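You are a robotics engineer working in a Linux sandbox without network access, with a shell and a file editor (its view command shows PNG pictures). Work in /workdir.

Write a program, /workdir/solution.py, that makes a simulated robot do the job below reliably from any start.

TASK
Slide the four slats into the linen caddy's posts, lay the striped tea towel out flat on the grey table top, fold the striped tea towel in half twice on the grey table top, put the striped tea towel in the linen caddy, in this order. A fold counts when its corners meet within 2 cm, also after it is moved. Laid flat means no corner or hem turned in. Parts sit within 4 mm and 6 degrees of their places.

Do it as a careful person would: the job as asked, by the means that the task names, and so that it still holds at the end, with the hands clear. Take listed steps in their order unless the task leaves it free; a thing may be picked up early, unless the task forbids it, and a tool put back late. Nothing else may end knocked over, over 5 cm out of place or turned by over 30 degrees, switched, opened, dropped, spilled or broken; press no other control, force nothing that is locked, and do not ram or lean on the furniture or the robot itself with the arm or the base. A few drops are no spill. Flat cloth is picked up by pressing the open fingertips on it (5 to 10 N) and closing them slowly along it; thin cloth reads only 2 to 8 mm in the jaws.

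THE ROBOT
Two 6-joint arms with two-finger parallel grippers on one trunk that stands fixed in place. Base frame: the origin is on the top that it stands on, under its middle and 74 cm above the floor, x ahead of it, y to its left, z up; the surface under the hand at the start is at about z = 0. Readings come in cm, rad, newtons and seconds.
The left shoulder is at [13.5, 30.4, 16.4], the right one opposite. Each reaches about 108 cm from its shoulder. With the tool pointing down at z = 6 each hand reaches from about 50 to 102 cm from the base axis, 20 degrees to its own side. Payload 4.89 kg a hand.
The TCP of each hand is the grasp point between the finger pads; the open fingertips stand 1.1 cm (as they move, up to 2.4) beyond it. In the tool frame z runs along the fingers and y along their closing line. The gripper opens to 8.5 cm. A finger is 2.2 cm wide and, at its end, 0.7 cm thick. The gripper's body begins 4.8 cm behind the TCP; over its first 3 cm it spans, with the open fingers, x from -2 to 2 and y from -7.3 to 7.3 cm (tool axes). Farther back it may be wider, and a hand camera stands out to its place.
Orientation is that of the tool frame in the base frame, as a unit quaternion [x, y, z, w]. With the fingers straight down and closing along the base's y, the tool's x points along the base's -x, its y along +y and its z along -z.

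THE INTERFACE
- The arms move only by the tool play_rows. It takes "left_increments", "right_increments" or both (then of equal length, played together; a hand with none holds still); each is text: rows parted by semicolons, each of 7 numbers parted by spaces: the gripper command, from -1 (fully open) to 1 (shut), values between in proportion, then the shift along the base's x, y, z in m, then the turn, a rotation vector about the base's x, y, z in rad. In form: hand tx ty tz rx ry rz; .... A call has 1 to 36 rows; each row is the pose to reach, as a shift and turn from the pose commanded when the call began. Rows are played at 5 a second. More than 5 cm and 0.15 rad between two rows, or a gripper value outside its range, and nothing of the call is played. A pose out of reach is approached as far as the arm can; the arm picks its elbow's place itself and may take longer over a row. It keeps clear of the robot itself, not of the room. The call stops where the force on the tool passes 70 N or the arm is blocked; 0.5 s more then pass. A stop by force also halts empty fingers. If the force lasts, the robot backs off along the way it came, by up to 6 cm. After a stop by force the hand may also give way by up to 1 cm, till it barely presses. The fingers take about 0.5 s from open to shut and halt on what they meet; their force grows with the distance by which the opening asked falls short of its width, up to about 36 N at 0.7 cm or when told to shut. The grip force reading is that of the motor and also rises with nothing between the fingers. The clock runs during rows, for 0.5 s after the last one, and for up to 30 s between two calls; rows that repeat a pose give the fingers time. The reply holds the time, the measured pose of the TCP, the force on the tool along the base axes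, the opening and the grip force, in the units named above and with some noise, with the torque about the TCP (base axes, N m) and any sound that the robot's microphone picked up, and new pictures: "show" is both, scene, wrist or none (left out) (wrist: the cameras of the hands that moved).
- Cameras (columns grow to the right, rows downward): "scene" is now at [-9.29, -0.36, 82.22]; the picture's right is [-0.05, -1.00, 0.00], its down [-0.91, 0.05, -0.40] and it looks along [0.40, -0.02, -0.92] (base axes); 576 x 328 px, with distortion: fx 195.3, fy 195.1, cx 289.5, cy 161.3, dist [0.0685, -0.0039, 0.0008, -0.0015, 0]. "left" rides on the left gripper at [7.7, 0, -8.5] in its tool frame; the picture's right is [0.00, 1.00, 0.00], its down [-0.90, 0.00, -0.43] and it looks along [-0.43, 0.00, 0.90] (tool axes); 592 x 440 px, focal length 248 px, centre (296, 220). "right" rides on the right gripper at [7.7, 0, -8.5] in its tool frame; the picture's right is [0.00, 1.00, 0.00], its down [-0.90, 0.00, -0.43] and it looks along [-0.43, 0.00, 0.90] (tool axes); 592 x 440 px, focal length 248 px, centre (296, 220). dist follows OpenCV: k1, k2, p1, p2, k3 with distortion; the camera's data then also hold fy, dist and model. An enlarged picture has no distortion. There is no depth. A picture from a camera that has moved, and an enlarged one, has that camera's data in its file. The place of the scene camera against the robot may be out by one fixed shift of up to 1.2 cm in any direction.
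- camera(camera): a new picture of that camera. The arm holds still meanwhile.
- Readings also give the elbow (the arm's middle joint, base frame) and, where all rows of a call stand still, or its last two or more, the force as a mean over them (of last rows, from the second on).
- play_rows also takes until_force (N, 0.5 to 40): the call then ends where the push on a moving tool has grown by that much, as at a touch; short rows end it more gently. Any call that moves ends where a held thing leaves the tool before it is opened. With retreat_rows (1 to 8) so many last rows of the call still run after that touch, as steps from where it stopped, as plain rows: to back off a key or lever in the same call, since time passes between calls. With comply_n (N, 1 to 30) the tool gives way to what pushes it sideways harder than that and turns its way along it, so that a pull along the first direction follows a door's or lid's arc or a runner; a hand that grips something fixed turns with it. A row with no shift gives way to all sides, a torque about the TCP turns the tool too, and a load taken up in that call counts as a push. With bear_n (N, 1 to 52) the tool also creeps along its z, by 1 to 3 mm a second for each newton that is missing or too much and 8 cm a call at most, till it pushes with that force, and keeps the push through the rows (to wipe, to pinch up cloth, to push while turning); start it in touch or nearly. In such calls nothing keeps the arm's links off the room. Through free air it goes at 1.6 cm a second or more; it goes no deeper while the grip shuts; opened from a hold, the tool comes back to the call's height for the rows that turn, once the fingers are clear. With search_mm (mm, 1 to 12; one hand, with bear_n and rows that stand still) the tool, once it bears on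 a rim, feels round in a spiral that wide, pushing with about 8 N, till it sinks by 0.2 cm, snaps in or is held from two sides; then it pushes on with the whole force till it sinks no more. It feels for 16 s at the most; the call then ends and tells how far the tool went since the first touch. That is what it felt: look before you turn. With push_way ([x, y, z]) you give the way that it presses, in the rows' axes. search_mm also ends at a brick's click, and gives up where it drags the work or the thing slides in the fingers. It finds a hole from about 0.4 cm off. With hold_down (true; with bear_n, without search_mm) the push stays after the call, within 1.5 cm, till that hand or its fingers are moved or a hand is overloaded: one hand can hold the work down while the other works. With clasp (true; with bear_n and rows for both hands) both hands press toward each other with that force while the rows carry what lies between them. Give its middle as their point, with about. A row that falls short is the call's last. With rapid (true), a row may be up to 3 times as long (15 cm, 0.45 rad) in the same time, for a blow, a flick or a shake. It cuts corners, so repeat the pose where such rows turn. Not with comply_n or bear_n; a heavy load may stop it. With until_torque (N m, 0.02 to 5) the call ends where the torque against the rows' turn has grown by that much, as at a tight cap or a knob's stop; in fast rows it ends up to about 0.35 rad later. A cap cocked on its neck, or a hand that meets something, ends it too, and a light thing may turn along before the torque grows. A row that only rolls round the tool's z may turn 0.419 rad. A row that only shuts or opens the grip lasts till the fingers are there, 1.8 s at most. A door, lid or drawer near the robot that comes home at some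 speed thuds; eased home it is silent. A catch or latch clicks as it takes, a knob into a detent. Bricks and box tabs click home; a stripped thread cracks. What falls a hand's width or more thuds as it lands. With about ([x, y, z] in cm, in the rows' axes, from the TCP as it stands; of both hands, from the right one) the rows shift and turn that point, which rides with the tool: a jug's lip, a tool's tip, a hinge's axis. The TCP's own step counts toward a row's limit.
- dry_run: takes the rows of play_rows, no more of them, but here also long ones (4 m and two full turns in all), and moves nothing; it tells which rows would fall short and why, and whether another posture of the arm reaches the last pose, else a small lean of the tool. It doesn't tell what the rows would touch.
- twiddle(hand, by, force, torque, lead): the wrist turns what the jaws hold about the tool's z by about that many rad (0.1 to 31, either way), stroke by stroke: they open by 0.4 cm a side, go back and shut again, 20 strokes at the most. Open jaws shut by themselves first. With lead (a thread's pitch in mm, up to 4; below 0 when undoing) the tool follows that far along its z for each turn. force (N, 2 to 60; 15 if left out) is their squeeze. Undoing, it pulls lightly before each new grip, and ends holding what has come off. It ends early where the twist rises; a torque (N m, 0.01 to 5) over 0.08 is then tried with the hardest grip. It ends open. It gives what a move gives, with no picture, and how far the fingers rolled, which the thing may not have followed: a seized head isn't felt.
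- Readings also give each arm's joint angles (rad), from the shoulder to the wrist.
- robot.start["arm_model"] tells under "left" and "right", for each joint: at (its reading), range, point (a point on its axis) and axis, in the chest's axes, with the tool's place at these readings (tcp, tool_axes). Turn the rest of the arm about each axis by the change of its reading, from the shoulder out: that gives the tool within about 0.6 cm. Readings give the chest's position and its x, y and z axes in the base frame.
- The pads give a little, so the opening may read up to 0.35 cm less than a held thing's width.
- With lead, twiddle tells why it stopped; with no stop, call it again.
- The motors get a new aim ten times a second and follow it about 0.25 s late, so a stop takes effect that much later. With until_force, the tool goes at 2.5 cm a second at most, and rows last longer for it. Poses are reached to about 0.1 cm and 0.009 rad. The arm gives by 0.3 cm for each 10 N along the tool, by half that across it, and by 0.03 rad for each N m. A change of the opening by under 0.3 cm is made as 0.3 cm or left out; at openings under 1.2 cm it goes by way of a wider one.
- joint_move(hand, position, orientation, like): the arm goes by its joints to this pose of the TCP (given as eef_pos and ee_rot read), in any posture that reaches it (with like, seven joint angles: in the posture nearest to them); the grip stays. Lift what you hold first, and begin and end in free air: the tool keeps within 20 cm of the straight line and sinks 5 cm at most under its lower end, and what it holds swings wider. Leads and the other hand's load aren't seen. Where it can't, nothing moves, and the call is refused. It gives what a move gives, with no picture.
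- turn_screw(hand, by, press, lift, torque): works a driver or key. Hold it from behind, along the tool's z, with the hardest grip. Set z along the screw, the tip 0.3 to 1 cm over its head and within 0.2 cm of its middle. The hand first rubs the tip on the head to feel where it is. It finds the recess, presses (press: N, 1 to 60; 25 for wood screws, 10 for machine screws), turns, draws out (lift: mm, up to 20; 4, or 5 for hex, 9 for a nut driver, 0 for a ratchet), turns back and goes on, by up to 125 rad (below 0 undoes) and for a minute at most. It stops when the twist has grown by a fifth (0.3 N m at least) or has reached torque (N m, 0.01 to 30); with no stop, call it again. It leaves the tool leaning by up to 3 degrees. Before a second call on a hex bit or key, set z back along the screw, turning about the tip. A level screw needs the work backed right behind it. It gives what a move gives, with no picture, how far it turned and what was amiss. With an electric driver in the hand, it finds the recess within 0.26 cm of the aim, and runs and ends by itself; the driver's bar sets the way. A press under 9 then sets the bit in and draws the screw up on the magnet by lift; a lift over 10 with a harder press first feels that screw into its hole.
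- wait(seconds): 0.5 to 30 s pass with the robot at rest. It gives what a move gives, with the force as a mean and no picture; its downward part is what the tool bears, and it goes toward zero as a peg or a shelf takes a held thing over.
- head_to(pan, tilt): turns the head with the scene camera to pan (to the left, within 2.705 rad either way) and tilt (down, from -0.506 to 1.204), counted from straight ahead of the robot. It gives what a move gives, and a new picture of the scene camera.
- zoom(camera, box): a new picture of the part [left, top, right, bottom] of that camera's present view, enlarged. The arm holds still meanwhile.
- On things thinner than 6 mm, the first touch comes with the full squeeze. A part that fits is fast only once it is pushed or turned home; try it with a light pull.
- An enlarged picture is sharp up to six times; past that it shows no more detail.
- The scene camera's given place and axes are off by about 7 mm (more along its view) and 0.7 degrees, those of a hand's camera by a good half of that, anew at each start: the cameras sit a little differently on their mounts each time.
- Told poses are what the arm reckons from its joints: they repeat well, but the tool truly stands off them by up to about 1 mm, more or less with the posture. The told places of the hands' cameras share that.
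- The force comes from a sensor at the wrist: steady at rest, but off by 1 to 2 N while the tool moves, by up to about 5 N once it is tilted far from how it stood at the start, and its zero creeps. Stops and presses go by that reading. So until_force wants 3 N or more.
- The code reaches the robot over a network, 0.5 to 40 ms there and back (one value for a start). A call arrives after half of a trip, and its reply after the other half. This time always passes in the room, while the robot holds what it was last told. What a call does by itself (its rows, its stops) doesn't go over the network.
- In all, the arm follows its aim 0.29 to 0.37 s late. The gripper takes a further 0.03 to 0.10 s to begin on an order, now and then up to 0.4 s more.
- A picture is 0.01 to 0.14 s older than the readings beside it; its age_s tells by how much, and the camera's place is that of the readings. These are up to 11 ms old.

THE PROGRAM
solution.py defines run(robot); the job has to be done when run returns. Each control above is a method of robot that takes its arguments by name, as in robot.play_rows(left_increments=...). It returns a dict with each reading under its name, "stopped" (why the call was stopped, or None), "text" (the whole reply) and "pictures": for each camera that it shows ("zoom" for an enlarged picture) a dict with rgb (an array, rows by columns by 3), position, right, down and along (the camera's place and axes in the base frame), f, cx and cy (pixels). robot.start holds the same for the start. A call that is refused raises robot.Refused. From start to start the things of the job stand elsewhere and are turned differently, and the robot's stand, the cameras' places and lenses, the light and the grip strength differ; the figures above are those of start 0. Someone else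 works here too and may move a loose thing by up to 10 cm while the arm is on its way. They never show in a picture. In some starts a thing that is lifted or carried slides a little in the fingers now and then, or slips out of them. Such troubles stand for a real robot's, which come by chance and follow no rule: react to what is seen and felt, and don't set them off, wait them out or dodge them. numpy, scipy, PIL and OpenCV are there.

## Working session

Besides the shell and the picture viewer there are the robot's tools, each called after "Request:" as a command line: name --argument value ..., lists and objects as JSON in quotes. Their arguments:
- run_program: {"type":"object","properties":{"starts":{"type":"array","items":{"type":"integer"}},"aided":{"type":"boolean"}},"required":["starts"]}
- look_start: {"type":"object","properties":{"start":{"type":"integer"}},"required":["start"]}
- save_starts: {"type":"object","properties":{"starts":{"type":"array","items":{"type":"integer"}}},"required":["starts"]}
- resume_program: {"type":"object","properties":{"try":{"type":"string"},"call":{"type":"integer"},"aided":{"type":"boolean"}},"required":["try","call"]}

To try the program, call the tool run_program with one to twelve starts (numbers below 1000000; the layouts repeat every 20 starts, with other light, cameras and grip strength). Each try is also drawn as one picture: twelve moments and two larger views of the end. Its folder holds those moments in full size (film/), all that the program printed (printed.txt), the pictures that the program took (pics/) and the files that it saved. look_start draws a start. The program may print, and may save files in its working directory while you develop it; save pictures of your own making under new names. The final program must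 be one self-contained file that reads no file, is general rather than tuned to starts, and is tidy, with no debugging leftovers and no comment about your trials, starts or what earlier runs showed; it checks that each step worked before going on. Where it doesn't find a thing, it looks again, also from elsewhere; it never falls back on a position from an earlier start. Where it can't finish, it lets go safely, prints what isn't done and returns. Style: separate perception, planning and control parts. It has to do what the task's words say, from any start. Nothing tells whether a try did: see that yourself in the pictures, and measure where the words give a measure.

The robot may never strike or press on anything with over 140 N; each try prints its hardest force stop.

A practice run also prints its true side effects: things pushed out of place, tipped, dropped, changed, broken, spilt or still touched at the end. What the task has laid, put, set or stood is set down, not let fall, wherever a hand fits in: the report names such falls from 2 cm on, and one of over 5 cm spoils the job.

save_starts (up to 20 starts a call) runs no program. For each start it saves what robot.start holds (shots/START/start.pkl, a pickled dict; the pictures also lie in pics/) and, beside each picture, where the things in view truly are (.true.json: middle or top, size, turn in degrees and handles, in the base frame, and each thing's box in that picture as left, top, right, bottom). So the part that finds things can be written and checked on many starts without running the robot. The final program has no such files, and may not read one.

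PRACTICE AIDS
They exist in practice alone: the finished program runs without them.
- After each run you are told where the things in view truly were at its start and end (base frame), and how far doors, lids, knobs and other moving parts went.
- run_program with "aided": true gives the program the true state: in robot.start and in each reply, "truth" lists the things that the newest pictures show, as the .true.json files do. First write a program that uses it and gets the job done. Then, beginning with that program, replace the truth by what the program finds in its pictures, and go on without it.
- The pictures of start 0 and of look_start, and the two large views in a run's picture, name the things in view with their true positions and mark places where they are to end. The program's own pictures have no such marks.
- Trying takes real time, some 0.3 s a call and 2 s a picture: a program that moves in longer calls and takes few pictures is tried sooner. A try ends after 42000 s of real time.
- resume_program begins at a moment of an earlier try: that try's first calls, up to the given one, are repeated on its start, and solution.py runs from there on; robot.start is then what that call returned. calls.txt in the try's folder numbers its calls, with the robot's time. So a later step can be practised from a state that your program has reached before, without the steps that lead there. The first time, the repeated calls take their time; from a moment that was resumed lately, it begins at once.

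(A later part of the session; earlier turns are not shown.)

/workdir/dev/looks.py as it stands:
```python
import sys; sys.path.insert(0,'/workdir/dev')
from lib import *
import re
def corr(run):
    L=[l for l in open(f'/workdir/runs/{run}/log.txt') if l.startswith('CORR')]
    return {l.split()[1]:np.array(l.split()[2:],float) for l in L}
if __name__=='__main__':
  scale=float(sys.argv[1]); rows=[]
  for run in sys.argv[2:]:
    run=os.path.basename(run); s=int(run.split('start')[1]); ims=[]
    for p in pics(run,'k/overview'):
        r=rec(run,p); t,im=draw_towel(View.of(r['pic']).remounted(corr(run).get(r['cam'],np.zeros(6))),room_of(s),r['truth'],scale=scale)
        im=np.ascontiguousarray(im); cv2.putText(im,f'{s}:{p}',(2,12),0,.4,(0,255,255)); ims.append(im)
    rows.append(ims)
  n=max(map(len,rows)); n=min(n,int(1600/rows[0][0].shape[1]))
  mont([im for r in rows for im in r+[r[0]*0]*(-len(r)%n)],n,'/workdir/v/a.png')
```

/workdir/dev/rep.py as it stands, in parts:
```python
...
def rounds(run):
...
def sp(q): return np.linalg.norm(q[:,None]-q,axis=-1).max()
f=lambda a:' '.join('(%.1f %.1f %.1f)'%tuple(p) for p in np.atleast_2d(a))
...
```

```bash
cd /workdir && cat > dev/t42.py <<'EOF'
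import sys; sys.path.insert(0,'/workdir/dev')
from rep import *
for run in sorted(glob.glob('/workdir/runs/'+sys.argv[1]+'*')):
    for S in rounds(run):
        if 'flat' not in S: continue
        i=S['i']; a=S['flat'][0][i]
        print(run[-3:],list(S['tune'].values())[3:],'#%d'%S['flat'][2],'looks',S['looks'],'z',a[:,2],'farx',a[1:3,0],end=' ')
        if 'fold1' in S: d=S['fold1'][0][i]; print('pz',S['pinched'][0][i][[0,3],2],'L',(d[0]-d[1])[:2],'R',(d[3]-d[2])[:2],'z',d[:,2],end='')
        print()
        for k in sys.argv[2:]:
            if k in S: d=S[k][0][i][[1,0,3,2]]; print('   %-9s #%d'%(k,S[k][2]),'%.1f'%sp(d),f(d-(S[k][1] if S[k][1].ndim==1 else d[0]*[1,1,0])))
EOF
python3 dev/t42.py 071 laid fold2 s_gripped stowed
```

```text
140 [3.0, 0.4] #388 looks 12 z [2.1 0.1 0.1 1.3] farx [62.3 64.2] pz [3.9 3.4] L [-1.1 -0.1] R [-0.2  0.3] z [0.6 0.1 0.1 0.3]
   laid      #417 3.4 (4.5 2.4 -1.4) (3.4 2.4 -1.1) (4.1 1.1 0.6) (3.9 0.9 1.6)
   fold2     #428 2.4 (0.0 0.0 0.1) (-1.2 0.1 0.3) (-0.3 -0.6 0.4) (0.9 -0.7 1.2)
   s_gripped #442 2.8 (-1.9 -2.0 -0.0) (-0.6 -2.9 0.9) (-1.7 -2.2 1.1) (-2.8 -1.9 2.2)
   stowed    #459 2.5 (0.0 0.0 0.9) (0.2 -1.3 1.3) (0.3 0.1 1.5) (0.2 1.0 2.4)
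141 [3.6, 0.4] #412 looks 13 z [1.  0.1 0.2 0.8] farx [64.3 62.8] pz [4.  2.3] L [ 2.1 -1.8] R [-0.7  0.2] z [0.5 0.1 0.1 0.5]
143 [3.6, 0.7] #258 looks 5 z [1.1 0.1 0.1 0.1] farx [62.9 64.4] 
143 [3.0, 0.4] #317 looks 3 z [0.6 0.1 0.1 1.1] farx [64.7 64.3] pz [3.2 3.7] L [-0.3  0.4] R [-0.2  0.5] z [0.9 0.1 0.1 0.5]
   laid      #344 3.1 (4.5 1.4 -1.4) (4.1 1.8 -0.6) (3.9 1.5 0.4) (4.2 1.4 1.7)
   fold2     #355 1.5 (0.0 0.0 0.1) (-0.4 0.5 0.5) (-0.5 0.4 0.7) (-0.2 0.8 1.3)
   s_gripped #369 1.8 (-2.8 -1.7 -0.5) (-2.8 -2.0 0.5) (-2.7 -1.9 0.7) (-3.1 -2.3 1.2)
   stowed    #386 1.3 (0.0 0.0 0.9) (-0.2 -0.6 1.4) (0.1 -0.7 1.5) (-0.1 -0.6 2.1)
144 [3.0, 0.4] #269 looks 6 z [1.1 0.1 0.1 1.2] farx [68.1 69.8] pz [2.8 3.3] L [ 0.7 -2.2] R [ 0.  -0.4] z [1.4 0.1 0.1 0.2]
   laid      #296 3.4 (4.7 2.9 -1.3) (5.7 0.8 -0.3) (3.5 3.4 -0.3) (4.4 1.9 1.8)
   fold2     #307 3.5 (0.0 0.0 0.1) (0.9 -2.1 1.0) (-0.9 0.9 0.5) (-0.4 0.1 0.7)
   s_gripped #322 3.4 (-3.8 -1.7 -0.4) (-4.6 0.3 0.6) (-2.8 -2.6 0.5) (-3.2 -2.0 0.6)
   stowed    #339 3.8 (0.0 0.0 0.9) (2.0 1.2 1.9) (-0.4 -1.7 1.6) (0.6 -0.8 1.7)
145 [3.6, 0.4] #423 looks 14 z [1.1 0.1 0.1 1.2] farx [64.6 62.5] pz [3.3 2.2] L [0.  0.1] R [-1.5  1.4] z [0.7 0.1 0.1 1.2]
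   laid      #450 3.7 (4.2 2.3 -1.3) (4.2 2.3 -0.7) (2.4 0.6 -0.7) (3.6 0.8 2.0)
   fold2     #461 3.0 (0.0 0.0 0.1) (-0.1 0.0 0.5) (-2.0 -2.2 0.4) (-0.3 -0.6 1.6)
   s_gripped #475 2.7 (-2.0 -1.7 -0.9) (-2.6 -2.5 0.6) (-1.5 -0.7 0.3) (-3.1 -2.0 1.6)
   stowed    #492 3.8 (0.0 0.0 0.9) (0.2 -0.9 1.3) (2.9 -2.4 1.2) (1.3 -1.1 2.3)
146 [3.0, 0.7] #266 looks 7 z [1.  0.2 0.1 1.4] farx [64.4 64.4] pz [3.5 3.3] L [-0.8 -0.1] R [-0.3  0.2] z [0.3 0.2 0.1 0.3]
   laid      #295 1.3 (4.6 2.1 -1.2) (3.9 1.9 -1.0) (4.1 1.7 -0.2) (4.4 2.1 0.1)
   fold2     #306 0.9 (0.0 0.0 0.2) (-0.8 -0.2 0.4) (-0.7 -0.3 0.6) (-0.2 -0.1 0.8)
   s_gripped #320 0.8 (-2.8 -2.6 0.5) (-2.3 -2.4 0.7) (-2.4 -2.3 0.7) (-3.0 -2.3 1.0)
   stowed    #337 1.4 (0.0 0.0 1.0) (0.4 -0.8 1.1) (1.0 -0.9 1.5) (0.9 -0.1 1.7)
147 [3.6, 0.7] #321 looks 5 z [1.3 0.1 0.1 1. ] farx [59.6 57.5] 
147 [3.0, 0.4] #362 looks 2 z [1.3 0.1 0.1 1.3] farx [58.1 59.5] pz [1.9 3.3] L [-1.8 -1.3] R [-0.3  0.3] z [1.6 0.1 0.1 0.3]
   laid      #391 2.5 (4.3 2.2 -1.4) (2.6 1.0 -0.2) (3.9 1.6 0.7) (4.4 1.9 1.1)
   fold2     #402 1.9 (0.0 0.0 0.1) (-0.7 -0.4 0.5) (0.6 -0.5 0.7) (1.2 -0.3 0.9)
   s_gripped #416 2.0 (-1.6 -2.5 0.5) (-1.0 -2.2 0.5) (-2.3 -2.2 0.6) (-3.0 -2.2 0.9)
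   stowed    #433 2.0 (0.0 0.0 0.9) (0.8 -0.6 1.6) (1.0 0.7 1.5) (1.0 1.4 1.5)
148 [3.0, 0.4] #388 looks 13 z [0.1 0.1 0.6 1.3] farx [66.6 64.3] 
148 [3.6, 0.7] #428 looks 2 z [1.7 0.1 0.1 0.6] farx [64.6 62.4] pz [4.2 3.1] L [ 2.6 -1.6] R [2.3 0.5] z [0.1 0.1 0.1 0.2]
149 [3.6, 0.4] #403 looks 14 z [1.4 0.1 0.1 0.1] farx [57.7 58.2] pz [4.1 1.9] L [ 0.8 -0.3] R [2.  0.8] z [0.3 0.1 0.1 0.7]
   laid      #430 3.6 (3.7 2.0 -1.4) (4.5 1.7 -1.2) (3.9 1.9 -0.1) (2.0 2.3 1.3)
   fold2     #441 2.6 (0.0 0.0 0.1) (0.9 -0.3 0.4) (0.1 0.0 0.6) (-1.5 0.4 1.0)
   s_gripped #455 2.4 (-2.2 -2.3 0.4) (-3.0 -2.1 0.8) (-2.4 -2.3 0.9) (-0.7 -2.8 0.8)
   stowed    #472 2.8 (0.0 0.0 0.9) (0.1 0.7 1.2) (0.7 -0.5 1.5) (1.2 -1.7 2.0)
152 [3.0, 0.4] #273 looks 7 z [1.7 0.1 0.1 1.8] farx [69.4 66.6] pz [3.5 3.6] L [-1.2  0. ] R [-0.9  0.8] z [0.6 0.1 0.1 1.2]
   laid      #300 4.1 (4.8 2.0 -1.3) (3.5 1.8 -0.9) (3.2 1.6 -0.4) (3.7 0.5 2.3)
   fold2     #311 1.9 (0.0 0.0 0.1) (-1.4 -0.2 0.3) (-1.3 -0.3 0.4) (-1.0 0.4 1.7)
   s_gripped #325 2.3 (-3.6 -1.7 -0.4) (-2.5 -1.5 0.3) (-2.6 -1.3 0.4) (-2.9 -1.8 1.8)
   stowed    #342 1.8 (0.0 0.0 0.9) (0.5 -1.6 1.2) (0.9 -1.3 1.2) (0.1 -0.8 2.5)
```

```bash
cd /workdir && python3 dev/looks.py 0.3 runs/071_start142 runs/071_start145 runs/071_start154 runs/071_start141
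```

```text
(no output)
```

View /workdir/v/a.png

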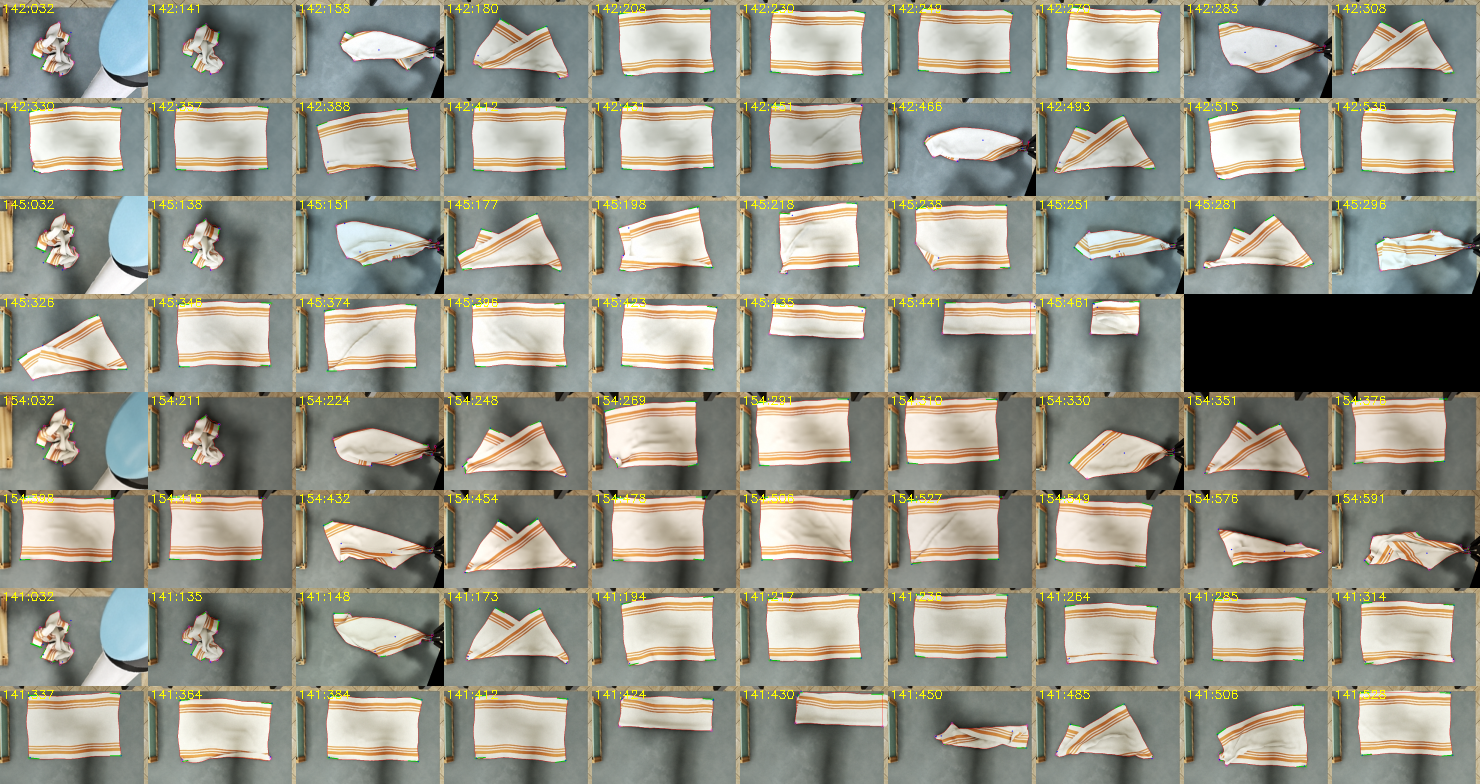

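```bash
cd /workdir && wc -l src/*.py && cat src/74_towel.py
```

```text
   55 src/00_head.py
  107 src/10_geometry.py
   63 src/20_view.py
  306 src/30_rigid.py
  229 src/40_cloth.py
   92 src/50_poses.py
   82 src/52_slat_plans.py
  219 src/54_towel_plans.py
  147 src/60_control.py
  157 src/70_survey.py
  195 src/72_slats.py
  350 src/74_towel.py
   21 src/90_run.py
 2023 total


# ======================================================================================
# The job: the towel
# ======================================================================================

TUNE = dict(aside=4.7, stow_aside=3.9, over=1.5, rim=3.0, off=0.4)


def peek(tag=''):
    pass


class ClothHands:
    """The ways in which the hands take hold of cloth, move it and let it go."""

    def __init__(self, arms):
        self.arms = arms

    def holds(self, hand):
        return self.arms.widths[hand] == 0.0 and 0.1 < self.arms.opening(hand) < 2.0

    def check(self, hands):
        if not all(map(self.holds, hands)):
            raise Setback("the towel is not in the fingers")

    def touch(self, hand):
        free = self.arms.force(hand)[2]
        for _ in range(3):
            self.arms.push(hand, -3.0 * UP, 4.0)
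            if self.arms.force(hand)[2] > free + 0.9:
                return

    def gather(self, hands, widths, anchor, press=0.2):
        """Press the open fingertips on the cloth through these openings; the finger on the anchor's side stays put."""
        arms = self.arms
        for hand in hands:
            self.touch(hand)
        shifts = [(tip_reach(width) - tip_reach(widths[0]) - press + 0.02 * (k % 2)) * UP + (widths[0] - width) / 2 * anchor
                  for k, width in enumerate(widths)]
        arms.follow({hand: [arms.aims[hand].shifted(shift) for shift in shifts] for hand in hands}, dict.fromkeys(hands, widths))
        arms.shift(hands, 2.0 * UP)

    def close(self, hands, width, anchor=0.0):
        """Take up the cloth between the open fingers; tells whether they hold it."""
        self.gather(hands, np.r_[np.arange(width, 2.6, -0.45), 2.1, 1.4, 0.0], anchor)
        return all(map(self.holds, hands))

    def pinch(self, poses, width=PINCH_OPENING, anchor=0.0):
        self.arms.travel({hand: pose.shifted(1.5 * UP) for hand, pose in poses.items()}, width=width)
        return self.close(poses, width, anchor)

    def stroke_out(self, hem, aside, width):
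        """Stroke out over a hem's corners, which may stand up, until each outer finger is on their rim."""
        start, end = (replace(hem_rail(hem, aside + more, RIM + width / 2 + more), z=0.7) for more in (1.6, 0.0))
        self.arms.travel(start.poses(), height=10.0, width=width)
        self.arms.lead(end, step=1.2)

    def uncurl(self, hem):
        """Bend corners that the jaws have left turned up the other way, and spread them again."""
        self.stroke_out(hem, 1.5, PINCH_OPENING)
        widths = np.linspace(PINCH_OPENING, 1.3, 6)
        self.gather(HANDS, np.r_[widths, widths[-2::-1]], at_height(hem[LEFT].edge), 0.14)

    def carry(self, *stances, step=2.5):
        self.arms.lead(*stances, step=step)
        self.check(stances[0].poses())

    def pull(self):
        """The force with which the towel draws the two hands together."""
        return (self.arms.force(RIGHT)[1] - self.arms.force(LEFT)[1]) / 2

    def tighten(self, step):
        """Draw the hands apart until the cloth between them is taut; returns their span."""
        self.arms.rest()
        slack, rail = self.pull(), Rail.of(self.arms.aims)
        while self.pull() < slack + 1.3:
            if rail.span > np.hypot(TOWEL_LONG, TOWEL_SHORT):
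                raise Setback("the towel doesn't come taut between the hands")
            rail = replace(rail, span=rail.span + step)
            self.carry(rail)
        return rail.span

    def shake(self, hands):
        swings = 4.8 * np.sin(np.arange(1, 13) * np.pi / 2)
        self.arms.follow({hand: [self.arms.aims[hand].shifted([swing, 0.0, 0.0]) for swing in swings] for hand in hands})
        self.arms.rest(1.5)
        self.check(hands)

    def stroke_off(self, width, length, height):
        """Open both hands, and stroke the cloth that was in them flat toward the robot."""
        self.arms.grip(HANDS, width)
        low = replace(Rail.of(self.arms.aims), z=height + tip_reach(width) - FINGERTIP)
        self.arms.lead(low, replace(low, x=low.x - length), replace(low, x=low.x - length, z=4.0), step=1.5)

    def slide(self, start, goal):
        """Draw the cloth over the table under the right hand's open fingertips."""
        arms = self.arms
        arms.travel({RIGHT: start.shifted(1.5 * UP)}, width=SLIDING_OPENING)
        self.touch(RIGHT)
        goal = goal.shifted((arms.aims[RIGHT].place[2] - goal.place[2]) * UP)
        stopped = arms.follow(straight_paths(arms.aims, {RIGHT: goal}, 2.0), bear_n=4.0)
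        arms.aims[RIGHT] = arms.pose(RIGHT)
        if stopped:
            raise Setback(stopped)

    def scoop(self, x, edge):
        """Take what stands out over the table's right edge by its faces, lifting it from below."""
        arms, holds = self.arms, scoop_holds(x, edge)
        arms.travel(Hold(x, edge - 8.0, 11.0, 0.75).poses(), width=SCOOP_OPENINGS[0])
        try:
            arms.lead(replace(holds[0], y=edge - 4.0), holds[0], step=3.5)
            peek('scoop')
            arms.follow({RIGHT: [hold.poses()[RIGHT] for hold in holds]}, {RIGHT: SCOOP_OPENINGS})
            arms.grip([RIGHT], 0.0)
            self.check([RIGHT])
        except Setback:
            arms.grip([RIGHT], SCOOP_OPENINGS[0])
            arms.lead(replace(holds[-1], y=edge - 6.0), Hold(x, edge - 8.0, 11.0, 0.75))
            raise
        peek('gripped')
        return holds[-1]

    def smooth(self, corner, inward, yaw, height):
        """Stroke the right hand's closed fingertips out toward a corner, and press it down."""
        start, end = (tip_pose(corner + inside * inward, height, yaw) for inside in (5.0, 1.0))
        self.arms.travel({RIGHT: start}, width=0.5)
        self.arms.move({RIGHT: end}, step=1.5)
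        self.touch(RIGHT)
        self.arms.move({RIGHT: raised(self.arms.aims[RIGHT], CLEAR_HEIGHT)})


class TowelFolder:
    """Spreads the towel, folds it twice and lays it in the caddy."""

    def __init__(self, arms, cameras, watch):
        self.arms, self.cameras, self.watch = arms, cameras, watch
        self.hands = ClothHands(arms)
        self.room = None
        self.turnovers = self.failures = 0
        self.tidied = self.last_attempt = False
        self.flaws = []

    def put_away(self, attempts=4):
        """Do it all, from the start again where a step fails; returns what is amiss after the last attempt."""
        turns = iter(range(attempts - 1, -1, -1))

        def attempt():
            self.last_attempt = next(turns) == 0
            strip = self.checked(self.fold_lengthwise(self.spread()), 1, "after the first fold")
            pack = self.checked(self.fold_across(strip), 2, "after the second fold")
            return self.checked(self.stow(pack), 2, "in the caddy")

        keep_trying(attempt, self.let_go, attempts, "the towel can't be folded and stowed")
        return self.flaws

    def checked(self, towel, folds, where):
        if towel is None:
            raise Setback(f"the towel is not to be seen {where}")
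        if not towel.lies_folded(folds):
            flaw = f"the towel's corners don't meet {where}"
            if not self.last_attempt:
                raise Setback(flaw)
            self.flaws.append(flaw)
        return towel

    def glance(self, hand):
        """The towel as this hand sees it on the table; the other hand stays put if it holds the towel."""
        caddy = self.watch.caddy
        x = min(self.room.far - 27.0, 43.0) if self.room else caddy.pose.place[0] - 5.0
        y = caddy.pose.place[1]
        pose = viewpoint([x, y - (41.0 if hand == RIGHT else 19.0), 0.0], 0.0, 0.13, 54.0)
        idle = {other: OUT_OF_THE_WAY[other] for other in HANDS if not self.hands.holds(other)}
        self.arms.travel(idle | {hand: pose}, width=FULL_OPENING)
        self.arms.rest()
        view = self.cameras.look(hand, block((47.0, y - 46.0), (30.0, 42.0), 0.0))
        self.room = replace(self.room, caddy=caddy) if self.room else find_room(view, caddy)
        return self.room and Towel.on_table(view, self.room)

    def look(self, hands=(RIGHT, LEFT)):
        towel = next(filter(None, map(self.glance, hands)), None)
        if towel is None:
            raise Setback("the towel is not to be seen")
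        return towel

    def look_into_caddy(self):
        return Towel.in_caddy(self.watch.measure(), self.watch.caddy)

    def fetch(self):
        """The towel on the table; if it is in the caddy, it is taken out first."""
        towel = self.glance(RIGHT)
        if towel is None:
            stowed = self.look_into_caddy()
            if stowed:
                self.take_out(stowed)
        return towel or self.look()

    def spread(self):
        return keep_trying(self.flatten, self.let_go, 16, "the towel doesn't come to lie flat")

    def flatten(self):
        """Bring the towel one step nearer to lying flat; returns it once it does, with its corners ready to be taken."""
        towel = self.fetch()
        flat = towel.lies_flat() and can_fold(towel, self.room)
        tidied, self.tidied = self.tidied, False
        if flat and tidied:
            return towel
        ends = None if self.failures or self.turnovers >= 3 else hem_ends(towel, self.room)
        self.turnovers = self.turnovers + 1 if ends and not flat else 0
        self.failures += 1
        if flat and self.failures < 3:
            self.take_flat(towel)
        elif ends:
            self.take_hem(ends)
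        else:
            self.take_up(towel, self.failures - 1)
        self.lay_out()
        self.failures, self.tidied = 0, flat
        return None

    def take_flat(self, towel):
        """Uncurl the near corners, and take the far ones so that they stand up a little when they are laid down."""
        self.hands.uncurl(towel.hem(NEAR))
        self.hands.stroke_out(towel.hem(FAR), PINCH_ASIDE, TUNE['rim'])
        self.hands.close(HANDS, TUNE['rim'])
        self.hands.check(HANDS)

    def take_hem(self, ends):
        self.hands.pinch({hand: corner_pinch(hand, ends[hand]) for hand in HANDS})
        for hand in HANDS:
            if not self.hands.holds(hand):
                self.take_corner(hand, ends[hand])

    def take_corner(self, hand, corner):
        if not (self.hands.pinch({hand: corner_pinch(hand, corner)})
                or self.hands.pinch({hand: corner_pinch(hand, corner, 1.2)}, CREASE_OPENING)):
            raise Setback("the fingers don't get hold of the towel")

    def take_up(self, towel, rank):
        """Draw the towel out by one corner, the best one or one of lower rank, so that the other hand finds a second."""
        choices = first_holds(towel, self.room)
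        if not choices:
            raise Setback("the towel is out of reach")
        holder, corner = choices[rank % len(choices)]
        self.watch.stand_back()
        self.take_corner(holder, corner)
        self.trail(holder)
        corner = second_hold(self.look([OTHER[holder]]), self.room, OTHER[holder], self.arms.aims[holder].place)
        if corner is None:
            raise Setback("no second corner is within reach")
        self.take_corner(OTHER[holder], corner)

    def trail(self, hand):
        """Let the towel hang from one hand and draw it out along the table."""
        arms, room = self.arms, self.room
        start, end = np.array([44.0, room.left - 6.0]), np.array([44.0, max(room.right + 4.0, room.left - 60.0)])
        while not within_reach(hand, at_height(end, 2 * CLEAR_HEIGHT)):
            end[1] += 1.0
        while reach_to_spare(hand, at_height(start, 58.0)) < 0.0 and start[0] > 25.0:
            start[0] -= 1.0
        arms.travel({OTHER[hand]: FAR_ASIDE[OTHER[hand]]})
        arms.move({hand: raised(arms.aims[hand], 22.0)}, {hand: tip_pose(start, 55.0, np.pi / 2)})
        self.hands.shake([hand])
        arms.move({hand: tip_pose(end, 0.6, np.pi / 2)}, step=3.5)

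    def lay_out(self):
        """Stretch the towel between the hands and draw it over the far edge onto the table."""
        arms, hands = self.arms, self.hands
        aloft = replace(hanging_rail(self.room, Rail.of(arms.aims).span - 1.0, 36.0), x=48.0, lean=0.0)
        arms.move({hand: raised(arms.aims[hand], 18.0) for hand in HANDS}, aloft.poses(), step=3.5)
        span = hands.tighten(0.8)
        hands.carry(replace(aloft, span=span - 0.8))
        hands.shake(HANDS)
        beyond = hanging_rail(self.room, span - 0.4, 31.0)
        hands.carry(beyond, step=3.0)
        arms.rest()
        hands.carry(replace(beyond, x=beyond.x - 2.0, z=18.0), spreading_rail(self.room, beyond.span))
        hands.stroke_off(PINCH_OPENING, 5.0, TUNE['off'])

    def fold_lengthwise(self, towel):
        """Take the near hem by its raised corners and lay it on the far one."""
        arms, hands, near = self.arms, self.hands, towel.hem(NEAR)
        hands.pinch(hem_rail(near, PINCH_ASIDE, 0.5).poses(), anchor=at_height(near[LEFT].edge))
        hands.check(HANDS)
        peek('pinched')
        *arch, laid = folding_rails(Rail.of(arms.aims), towel.hem(FAR))
        hands.carry(*arch, laid, step=2.0)
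        arms.grip(HANDS, 1.6)
        arms.lead(replace(laid, x=laid.x + 4.0, lean=-0.15), replace(laid, x=laid.x + 4.0, z=6.0, lean=0.0), step=1.2)
        return self.look()

    def fold_across(self, strip):
        """Slide the strip's right end over the table's edge, take it there and turn it over onto the left end."""
        arms, hands, edge = self.arms, self.hands, self.room.right
        overhang = 2.0 + np.clip(strip.size()[FAR] - TOWEL_LONG, 0.4, 1.4)
        hands.slide(*edge_slide(strip, FAR_RIGHT, 5.3, (strip.oblong()[FAR_LEFT][0], edge - overhang)))
        corners = self.look().oblong()
        if abs(corners[FAR_LEFT][1] - (edge - overhang + strip.size()[FAR])) > 2.0:
            raise Setback("the towel has not slid along with the fingers")
        hold = hands.scoop(corners[FAR_RIGHT][0] - TUNE['aside'], edge)
        depth = hold.y - (edge - overhang)
        laid = Hold(corners[FAR_LEFT][0] - TUNE['aside'], corners[FAR_LEFT][1] - depth - 0.1, 1.6, -1.05)
        hands.carry(*turnover_holds(hold, laid), step=2.2)
        peek('laid')
        arms.lead(replace(laid, z=laid.z + 0.6), width=1.4)
        arms.lead(replace(laid, y=laid.y + depth + 2.0, z=laid.z + 0.6), step=1.0)
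        arms.lead(replace(laid, y=laid.y + depth + 3.0, z=10.0, tilt=-0.5), step=4.0)
        peek('free')
        hands.smooth(corners[FAR_LEFT], unit([-1.0, -1.0]), -np.pi / 4, 1.2)
        return self.look()

    def stow(self, pack):
        """Turn the folded towel round, take its open end and draw it over the caddy's far wall onto the floor."""
        arms, hands, edge = self.arms, self.hands, self.room.right
        corner = (self.room.far - 26.0, edge - 2.8)
        hands.slide(*edge_slide(pack, FAR_LEFT, 7.0, corner))
        self.watch.measure()
        self.watch.stand_back()
        hold = hands.scoop(corner[0] + TUNE['stow_aside'], edge)
        hands.carry(Hold(hold.x, edge + 5.0, 10.0, 0.6), Hold(hold.x, edge + 14.0, 29.0))
        peek('hanging')
        caddy, across = self.watch.caddy, TOWEL_SHORT / 4 - TUNE['stow_aside']
        hands.carry(caddy_hold(caddy, 16.0, -across / 2, 29.0, 0.4), step=3.0)
        hands.carry(caddy_hold(caddy, 15.0, -across / 2, 16.0, 0.4), caddy_hold(caddy, 3.0, across / 2 + TUNE['over'], 8.0, 0.5), step=2.0)
        peek('wall')
        hands.carry(caddy_hold(caddy, -4.0, across + TUNE['over'], 5.2, 0.5), caddy_hold(caddy, -8.0, across, 3.4, 0.4), step=1.8)
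        peek('in')
        arms.grip([RIGHT], 1.8)
        arms.lead(caddy_hold(caddy, -10.0, across, 6.0, 0.4), caddy_hold(caddy, -10.0, across, 11.0), step=1.5)
        peek('free')
        spot = caddy_hold(caddy, -10.0, TOWEL_SHORT / 4, 0.0)
        hands.smooth(np.array([spot.x, spot.y]), direction(spot.yaw + np.pi / 4), spot.yaw, CADDY_FLOOR + 1.2)
        return self.look_into_caddy()

    def take_out(self, towel):
        """Lift the towel out of the caddy and draw it out along the table."""
        self.watch.stand_back()
        self.hands.pinch({RIGHT: floor_pinch(towel, self.watch.caddy)}, CREASE_OPENING)
        self.hands.check([RIGHT])
        self.trail(RIGHT)
        self.let_go()

    def let_go(self):
        """After a setback: lay down what is still held, and open both hands."""
        arms, holds = self.arms, self.hands.holds
        for hand in sorted(HANDS, key=lambda each: holds(each) * arms.opening(each)):
            if holds(hand) and not holds(OTHER[hand]) and arms.aims[hand].place[2] > FINGERTIP + 3.0:
                self.trail(hand)
            arms.grip([hand], PINCH_OPENING)
            arms.travel({hand: OUT_OF_THE_WAY[hand]})
```

```bash
cd /workdir && cat src/54_towel_plans.py && cat src/90_run.py && cat dev/y7.py && cat build.sh
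```

```text
# ======================================================================================
# Planning: the towel
# ======================================================================================

PINCH_OPENING = 3.6
PINCH_DEPTH = 1.2
PINCH_ASIDE = 2.2
PINCH_RADIUS = 31.0
CREASE_OPENING = 4.6
RIM = 0.8
HANDS_APART = 17.0
CADDY_BERTH = 4.0
SLIDING_OPENING = 7.5
SCOOP_TILT = 1.3
SCOOP_OPENINGS = (6.0, 4.8, 3.6, 2.4)


def tips_at(point, turn):
    """The pose, turned so from fingers down, that has the closed fingertips at this point."""
    return Pose(np.array(point, float), turn * FINGERS_DOWN).nudged([0.0, 0.0, -FINGERTIP, 0.0, 0.0, 0.0])


def tip_pose(place, height, yaw):
    """Fingers down, with their tips so high over this place."""
    return tips_at(at_height(place, height), spin(yaw))


@dataclass(frozen=True)
class Rail:
    """A stance of both hands: side by side round a point at their tips' height, with their cameras outside.

    The lean tells how far the fingers point ahead instead of down.
    """
    x: float
    y: float
    z: float
    span: float
    turn: float = 0.0
    lean: float = 0.0

    @staticmethod
    def of(poses):
        left, right = (poses[hand].outward(FINGERTIP * UP) for hand in HANDS)
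        lean = np.arcsin(poses[LEFT].turn.apply(UP)[0])
        return Rail(*(left + right) / 2, distance(left, right), wrap(heading(left - right) - np.pi / 2), lean)

    def poses(self):
        half = at_height(self.span / 2 * left_of(direction(self.turn)))
        return {hand: tips_at((self.x, self.y, self.z) + SIDE[hand] * half,
                              Rotation.from_euler("YZ", [-self.lean, self.turn - SIDE[hand] * np.pi / 2]))
                for hand in HANDS}

    def within_reach(self):
        wrist = self.poses()[LEFT].outward(-TOOL_LENGTH * UP)
        return reach_to_spare(LEFT, wrist - TOOL_LENGTH * UP) > 0.5


@dataclass(frozen=True)
class Hold:
    """A stance of the right hand: the place of its tips, and how far the fingers point left instead of down."""
    x: float
    y: float
    z: float
    tilt: float = 0.0
    yaw: float = 0.0
    bank: float = 0.0

    @staticmethod
    def of(poses):
        yaw, bank, tilt = (poses[RIGHT].turn * FINGERS_DOWN.inv()).as_euler("ZYX")
        return Hold(*poses[RIGHT].outward(FINGERTIP * UP), tilt, yaw, bank)

    def poses(self):
        return {RIGHT: tips_at((self.x, self.y, self.z), Rotation.from_euler("ZYX", [self.yaw, self.bank, self.tilt]))}


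def blend(first, last, part):
    return type(first)(*(1 - part) * np.array(astuple(first)) + part * np.array(astuple(last)))


def stance_paths(stances, step):
    """Paths from stance to stance, going at most so many cm in a row."""
    stages = []
    for first, last in zip(stances, stances[1:]):
        rough = [blend(first, last, part).poses() for part in np.linspace(0.0, 1.0, 7)]
        stride = max(max(distance(a[hand].place, b[hand].place), 32 * (a[hand].turn * b[hand].turn.inv()).magnitude())
                     for a, b in zip(rough, rough[1:]) for hand in a)
        stages += [blend(first, last, part).poses() for part in eased(6 * stride / step)]
    return {hand: [stage[hand] for stage in stages] for hand in stages[0]}


def corner_pinch(hand, corner, deeper=0.0):
    """A true corner is taken by its hem; any other is squeezed from both sides."""
    if corner.is_true:
        across = corner.handedness * left_of(corner.hem)
        place, yaw = corner.place + PINCH_ASIDE * corner.hem + PINCH_DEPTH * across, heading(corner.hem)
    else:
        place, yaw = corner.place + 2.0 * corner.inward, heading(corner.inward)
    twist = wrist_angle(hand, place, yaw)
    yaw += np.clip(twist, 0.1 - WRIST_RANGE, WRIST_RANGE - 0.1) - twist
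    return tip_pose(place + deeper * corner.inward, 0.0, yaw)


def is_free(hand, pose, width, room):
    """Whether the fingers can be set down on the table in this pose."""
    fingers = pose.outward(finger_skin(width))
    return (distance(pose.place[:2], ARM_BASE[hand]) > PINCH_RADIUS - 1.0 and within_reach(hand, pose.place + 8.0 * UP)
            and pose.place[0] < room.far - 0.5 and pose.place[1] > room.right + 0.5
            and min(wall.gap(fingers) for wall in [room.caddy, *slots(room.caddy)]) > 0.2)


def can_pinch(hand, corner, room):
    return is_free(hand, corner_pinch(hand, corner), CREASE_OPENING, room)


def hem_rail(hem, aside, depth):
    """The stance over a hem's corners, so far from its ends and so far inside it."""
    left, right = (hem[hand].place + aside * hem[hand].hem + depth * hem[hand].edge for hand in HANDS)
    return Rail(*(left + right) / 2, 0.0, distance(left, right), heading(left - right) - np.pi / 2)


def can_fold(towel, room):
    return all(can_pinch(hand, corner, room) for side in (FAR, NEAR) for hand, corner in towel.hem(side).items())


def leads_to(corner, place):
    """Whether this is a true corner whose hem may well end at that place."""
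    way = place[:2] - corner.place
    return corner.is_true and corner.hem @ unit(way) > 0.8 and -8.0 < np.linalg.norm(way) - TOWEL_LONG < 1.5


def hem_ends(towel, room):
    """The two ends of a hem, one for each hand. By its far hem the towel is turned over, which bares tucked corners."""
    pairs = [{LEFT: left, RIGHT: right} for left, right in itertools.permutations(towel.corners, 2)
             if left.place[1] > right.place[1] and (leads_to(left, right.place) or leads_to(right, left.place))
             and towel.hem_shows(left.place, right.place)
             and can_pinch(LEFT, left, room) and can_pinch(RIGHT, right, room)]
    clear = [pair for pair in pairs if pair[LEFT].is_true and pair[RIGHT].is_true and not towel.lies_open()]
    return max(clear or pairs, key=lambda pair: pair[LEFT].place[0], default=None)


def first_holds(towel, room):
    """The hands and corners by which the towel can be taken up, best first. An open towel has its sides swapped."""
    swap = towel.lies_open()
    choices = [(hand, corner) for hand in HANDS for corner in towel.corners if can_pinch(hand, corner, room)]
    return sorted(choices, reverse=True, key=lambda choice: (
        choice[0] == RIGHT, choice[1].score + choice[1].freedom + swap * choice[1].place[1] / TOWEL_LONG))


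def second_hold(towel, room, hand, held):
    """The corner for the free hand: the other end of the held hem, or else the farthest one."""
    choices = [corner for corner in towel.corners
               if SIDE[hand] * (corner.place[1] - held[1]) > HANDS_APART and can_pinch(hand, corner, room)]
    return max(choices, default=None,
               key=lambda corner: (leads_to(corner, held), distance(corner.place, held[:2]) + 8.0 * corner.is_true))


def hanging_rail(room, span, height):
    """Where the towel hangs free beyond the table's far edge; the hands lean out as far as that needs."""
    rail = Rail(room.far + 3.0, room.left - CADDY_BERTH - max(span + 2 * PINCH_ASIDE, TOWEL_LONG) / 2, height, span)
    while rail.lean < 0.55 and not rail.within_reach():
        rail = replace(rail, lean=rail.lean + 0.05)
    return rail


def spreading_rail(room, span):
    """Where the held hem is laid, so that the towel lies on the table and the right hand can pinch it again."""
    rail = replace(hanging_rail(room, span, 0.5), x=room.far - TOWEL_SHORT + 0.3, lean=0.0)
    if span > TOWEL_LONG:
        rail = replace(rail, x=min(rail.x + 4.0, 37.0))
    while (distance(rail.poses()[RIGHT].place[:2], ARM_BASE[RIGHT]) < PINCH_RADIUS + 2.8
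           and rail.y - span / 2 > room.right + 5.0 and rail.y + span / 2 > -23.0):
        rail = replace(rail, y=rail.y - 0.5)
    return rail


def folding_rails(held, far_hem):
    """The arch on which the near hem is laid on the far one; fingers that lean back leave its corners flat."""
    laid = replace(hem_rail(far_hem, PINCH_ASIDE, 2.6), z=1.6, span=held.span, lean=-0.25)
    return [replace(blend(held, laid, part), z=height) for part, height in ((0.2, 7.0), (0.5, 11.5), (0.8, 8.0))] + [laid]


def edge_slide(towel, corner, inside, goal):
    """The poses between which two fingertips, so far inside one end, slide the towel until that end points
    to the right and has this corner at the goal."""
    corners = towel.oblong()
    ends = 0.42 * corners[[NEAR_RIGHT, NEAR_LEFT]] + 0.58 * corners[[FAR_RIGHT, FAR_LEFT]]
    along = unit(ends[1] - ends[0])
    side = 1.0 if corner == FAR_RIGHT else -1.0
    start = tip_pose(ends[int(side < 0)] + side * inside * along, 0.0, heading(along))
    turned = tip_pose(start.place, 0.0, side * np.pi / 2)
    return start, turned.shifted(at_height(goal) - turned.outward(start.inward(at_height(corners[corner]))))


def scoop_holds(x, edge):
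    """The stances in which the closing lower fingertip rises close beside the table's right edge."""
    return [Hold(x, edge - 0.35 + 0.7 * part, 0.3 - 0.55 * part, SCOOP_TILT)
            for part in np.linspace(1.0, 0.0, len(SCOOP_OPENINGS))]


def turnover_holds(hold, laid):
    """The arch over which the strip's end is turned; banking on the way down keeps its free side from flopping over."""
    arch = [(0.2, 10.0, 0.6), (0.5, 18.5, 0.0), (0.7, 15.0, -0.9, 0.0, -0.3), (0.85, 11.0, -1.25, 0.0, -0.6), (0.96, 6.0, -1.15)]
    return [Hold(hold.x + part * (laid.x - hold.x), hold.y + part * (laid.y - hold.y), *rest) for part, *rest in arch] + [laid]


def caddy_hold(caddy, along, across, height, tilt=0.0):
    """A stance over the caddy in which the fingers lean toward its far wall."""
    yaw = wrap(caddy.pose.yaw, np.pi)
    return Hold(*caddy.pose.place + spin(yaw).apply([along, across, height]), tilt, yaw - np.pi / 2)


def floor_pinch(towel, caddy):
    """A pinch on a towel in the caddy, as far from its outline as the walls allow."""
    place = TOWEL_MAP.places(ndimage.maximum_position(ndimage.distance_transform_edt(towel.cells)))
    place = caddy.pose.outward(np.clip(caddy.pose.inward(at_height(place)), -7.5, 7.5))
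    return tip_pose(place, CADDY_FLOOR + 1.0, wrap(caddy.pose.yaw, np.pi) + np.pi / 2)


# ======================================================================================
# The job: from start to end
# ======================================================================================

def run(robot):
    arms = Arms(robot)
    cameras = Cameras(robot, arms)
    watch = CaddyWatch(arms, cameras)
    to_do = ["sliding in the slats", "laying out, folding and stowing the towel"]
    try:
        keep_trying(watch.get_bearings, watch.stand_back, 3, "the caddy can't be located")
        SlatFitter(arms, cameras, watch).fit_all()
        to_do.pop(0)
        flaws = TowelFolder(arms, cameras, watch).put_away()
        print(f"Not done properly: {'; '.join(flaws)}." if flaws else "Done: the folded towel lies in the finished caddy.")
    except Setback as setback:
        print(f"Not done: {'; '.join(to_do)} ({setback}).")
    with suppress(Setback):
        watch.stand_back()
T0 = time.time()
class TooSlow(Exception): pass
def go(robot):
    arms, cams, watch, f = begin(robot)
    watch.get_bearings()
    for h in HANDS: log('CORR', h, *cams.corrections[h])
    fitter = SlatFitter(arms, cams, watch); fitter.fit_all(); log('CADDY', *watch.caddy.pose.place, watch.caddy.pose.yaw); stage('slats')
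    fetch = f.fetch
    def timed(*a):
        if time.time() - T0 > 50 * 60: raise TooSlow()
        return fetch(*a)
    f.fetch = timed
    for k in range(5):
        TUNE.update(rim=[3.0, 3.6][(seed() + k) % 2], off=[0.4, 0.7][(seed() // 2 + k) % 2])
        log('TEST', TUNE)
        try:
            t = f.spread(); stage('flat')
            t = f.fold_lengthwise(t); stage('fold1')
            t = f.fold_across(t); stage('fold2')
            t = f.stow(t); t and describe(t, 'caddy'); stage('stowed')
            return
        except Setback as e:
            print('ROUND FAILED', e); log('SETBACK', e); f.let_go()
        except TooSlow:
            return
#!/bin/bash
# usage: build.sh [experiment]   (no argument: the final program)
cd /workdir
if [ -z "$1" ]; then cat src/*.py > solution.py; else cat src/*.py dev/harness.py dev/common.py dev/$1.py > solution.py; fi
python3 -m py_compile solution.py && wc -l solution.py
mkdir -p /tmp/099_start1 && cd /tmp/099_start1 && python3 -c "import runpy; runpy.run_path('/workdir/solution.py')['run']; print('loads')"
```

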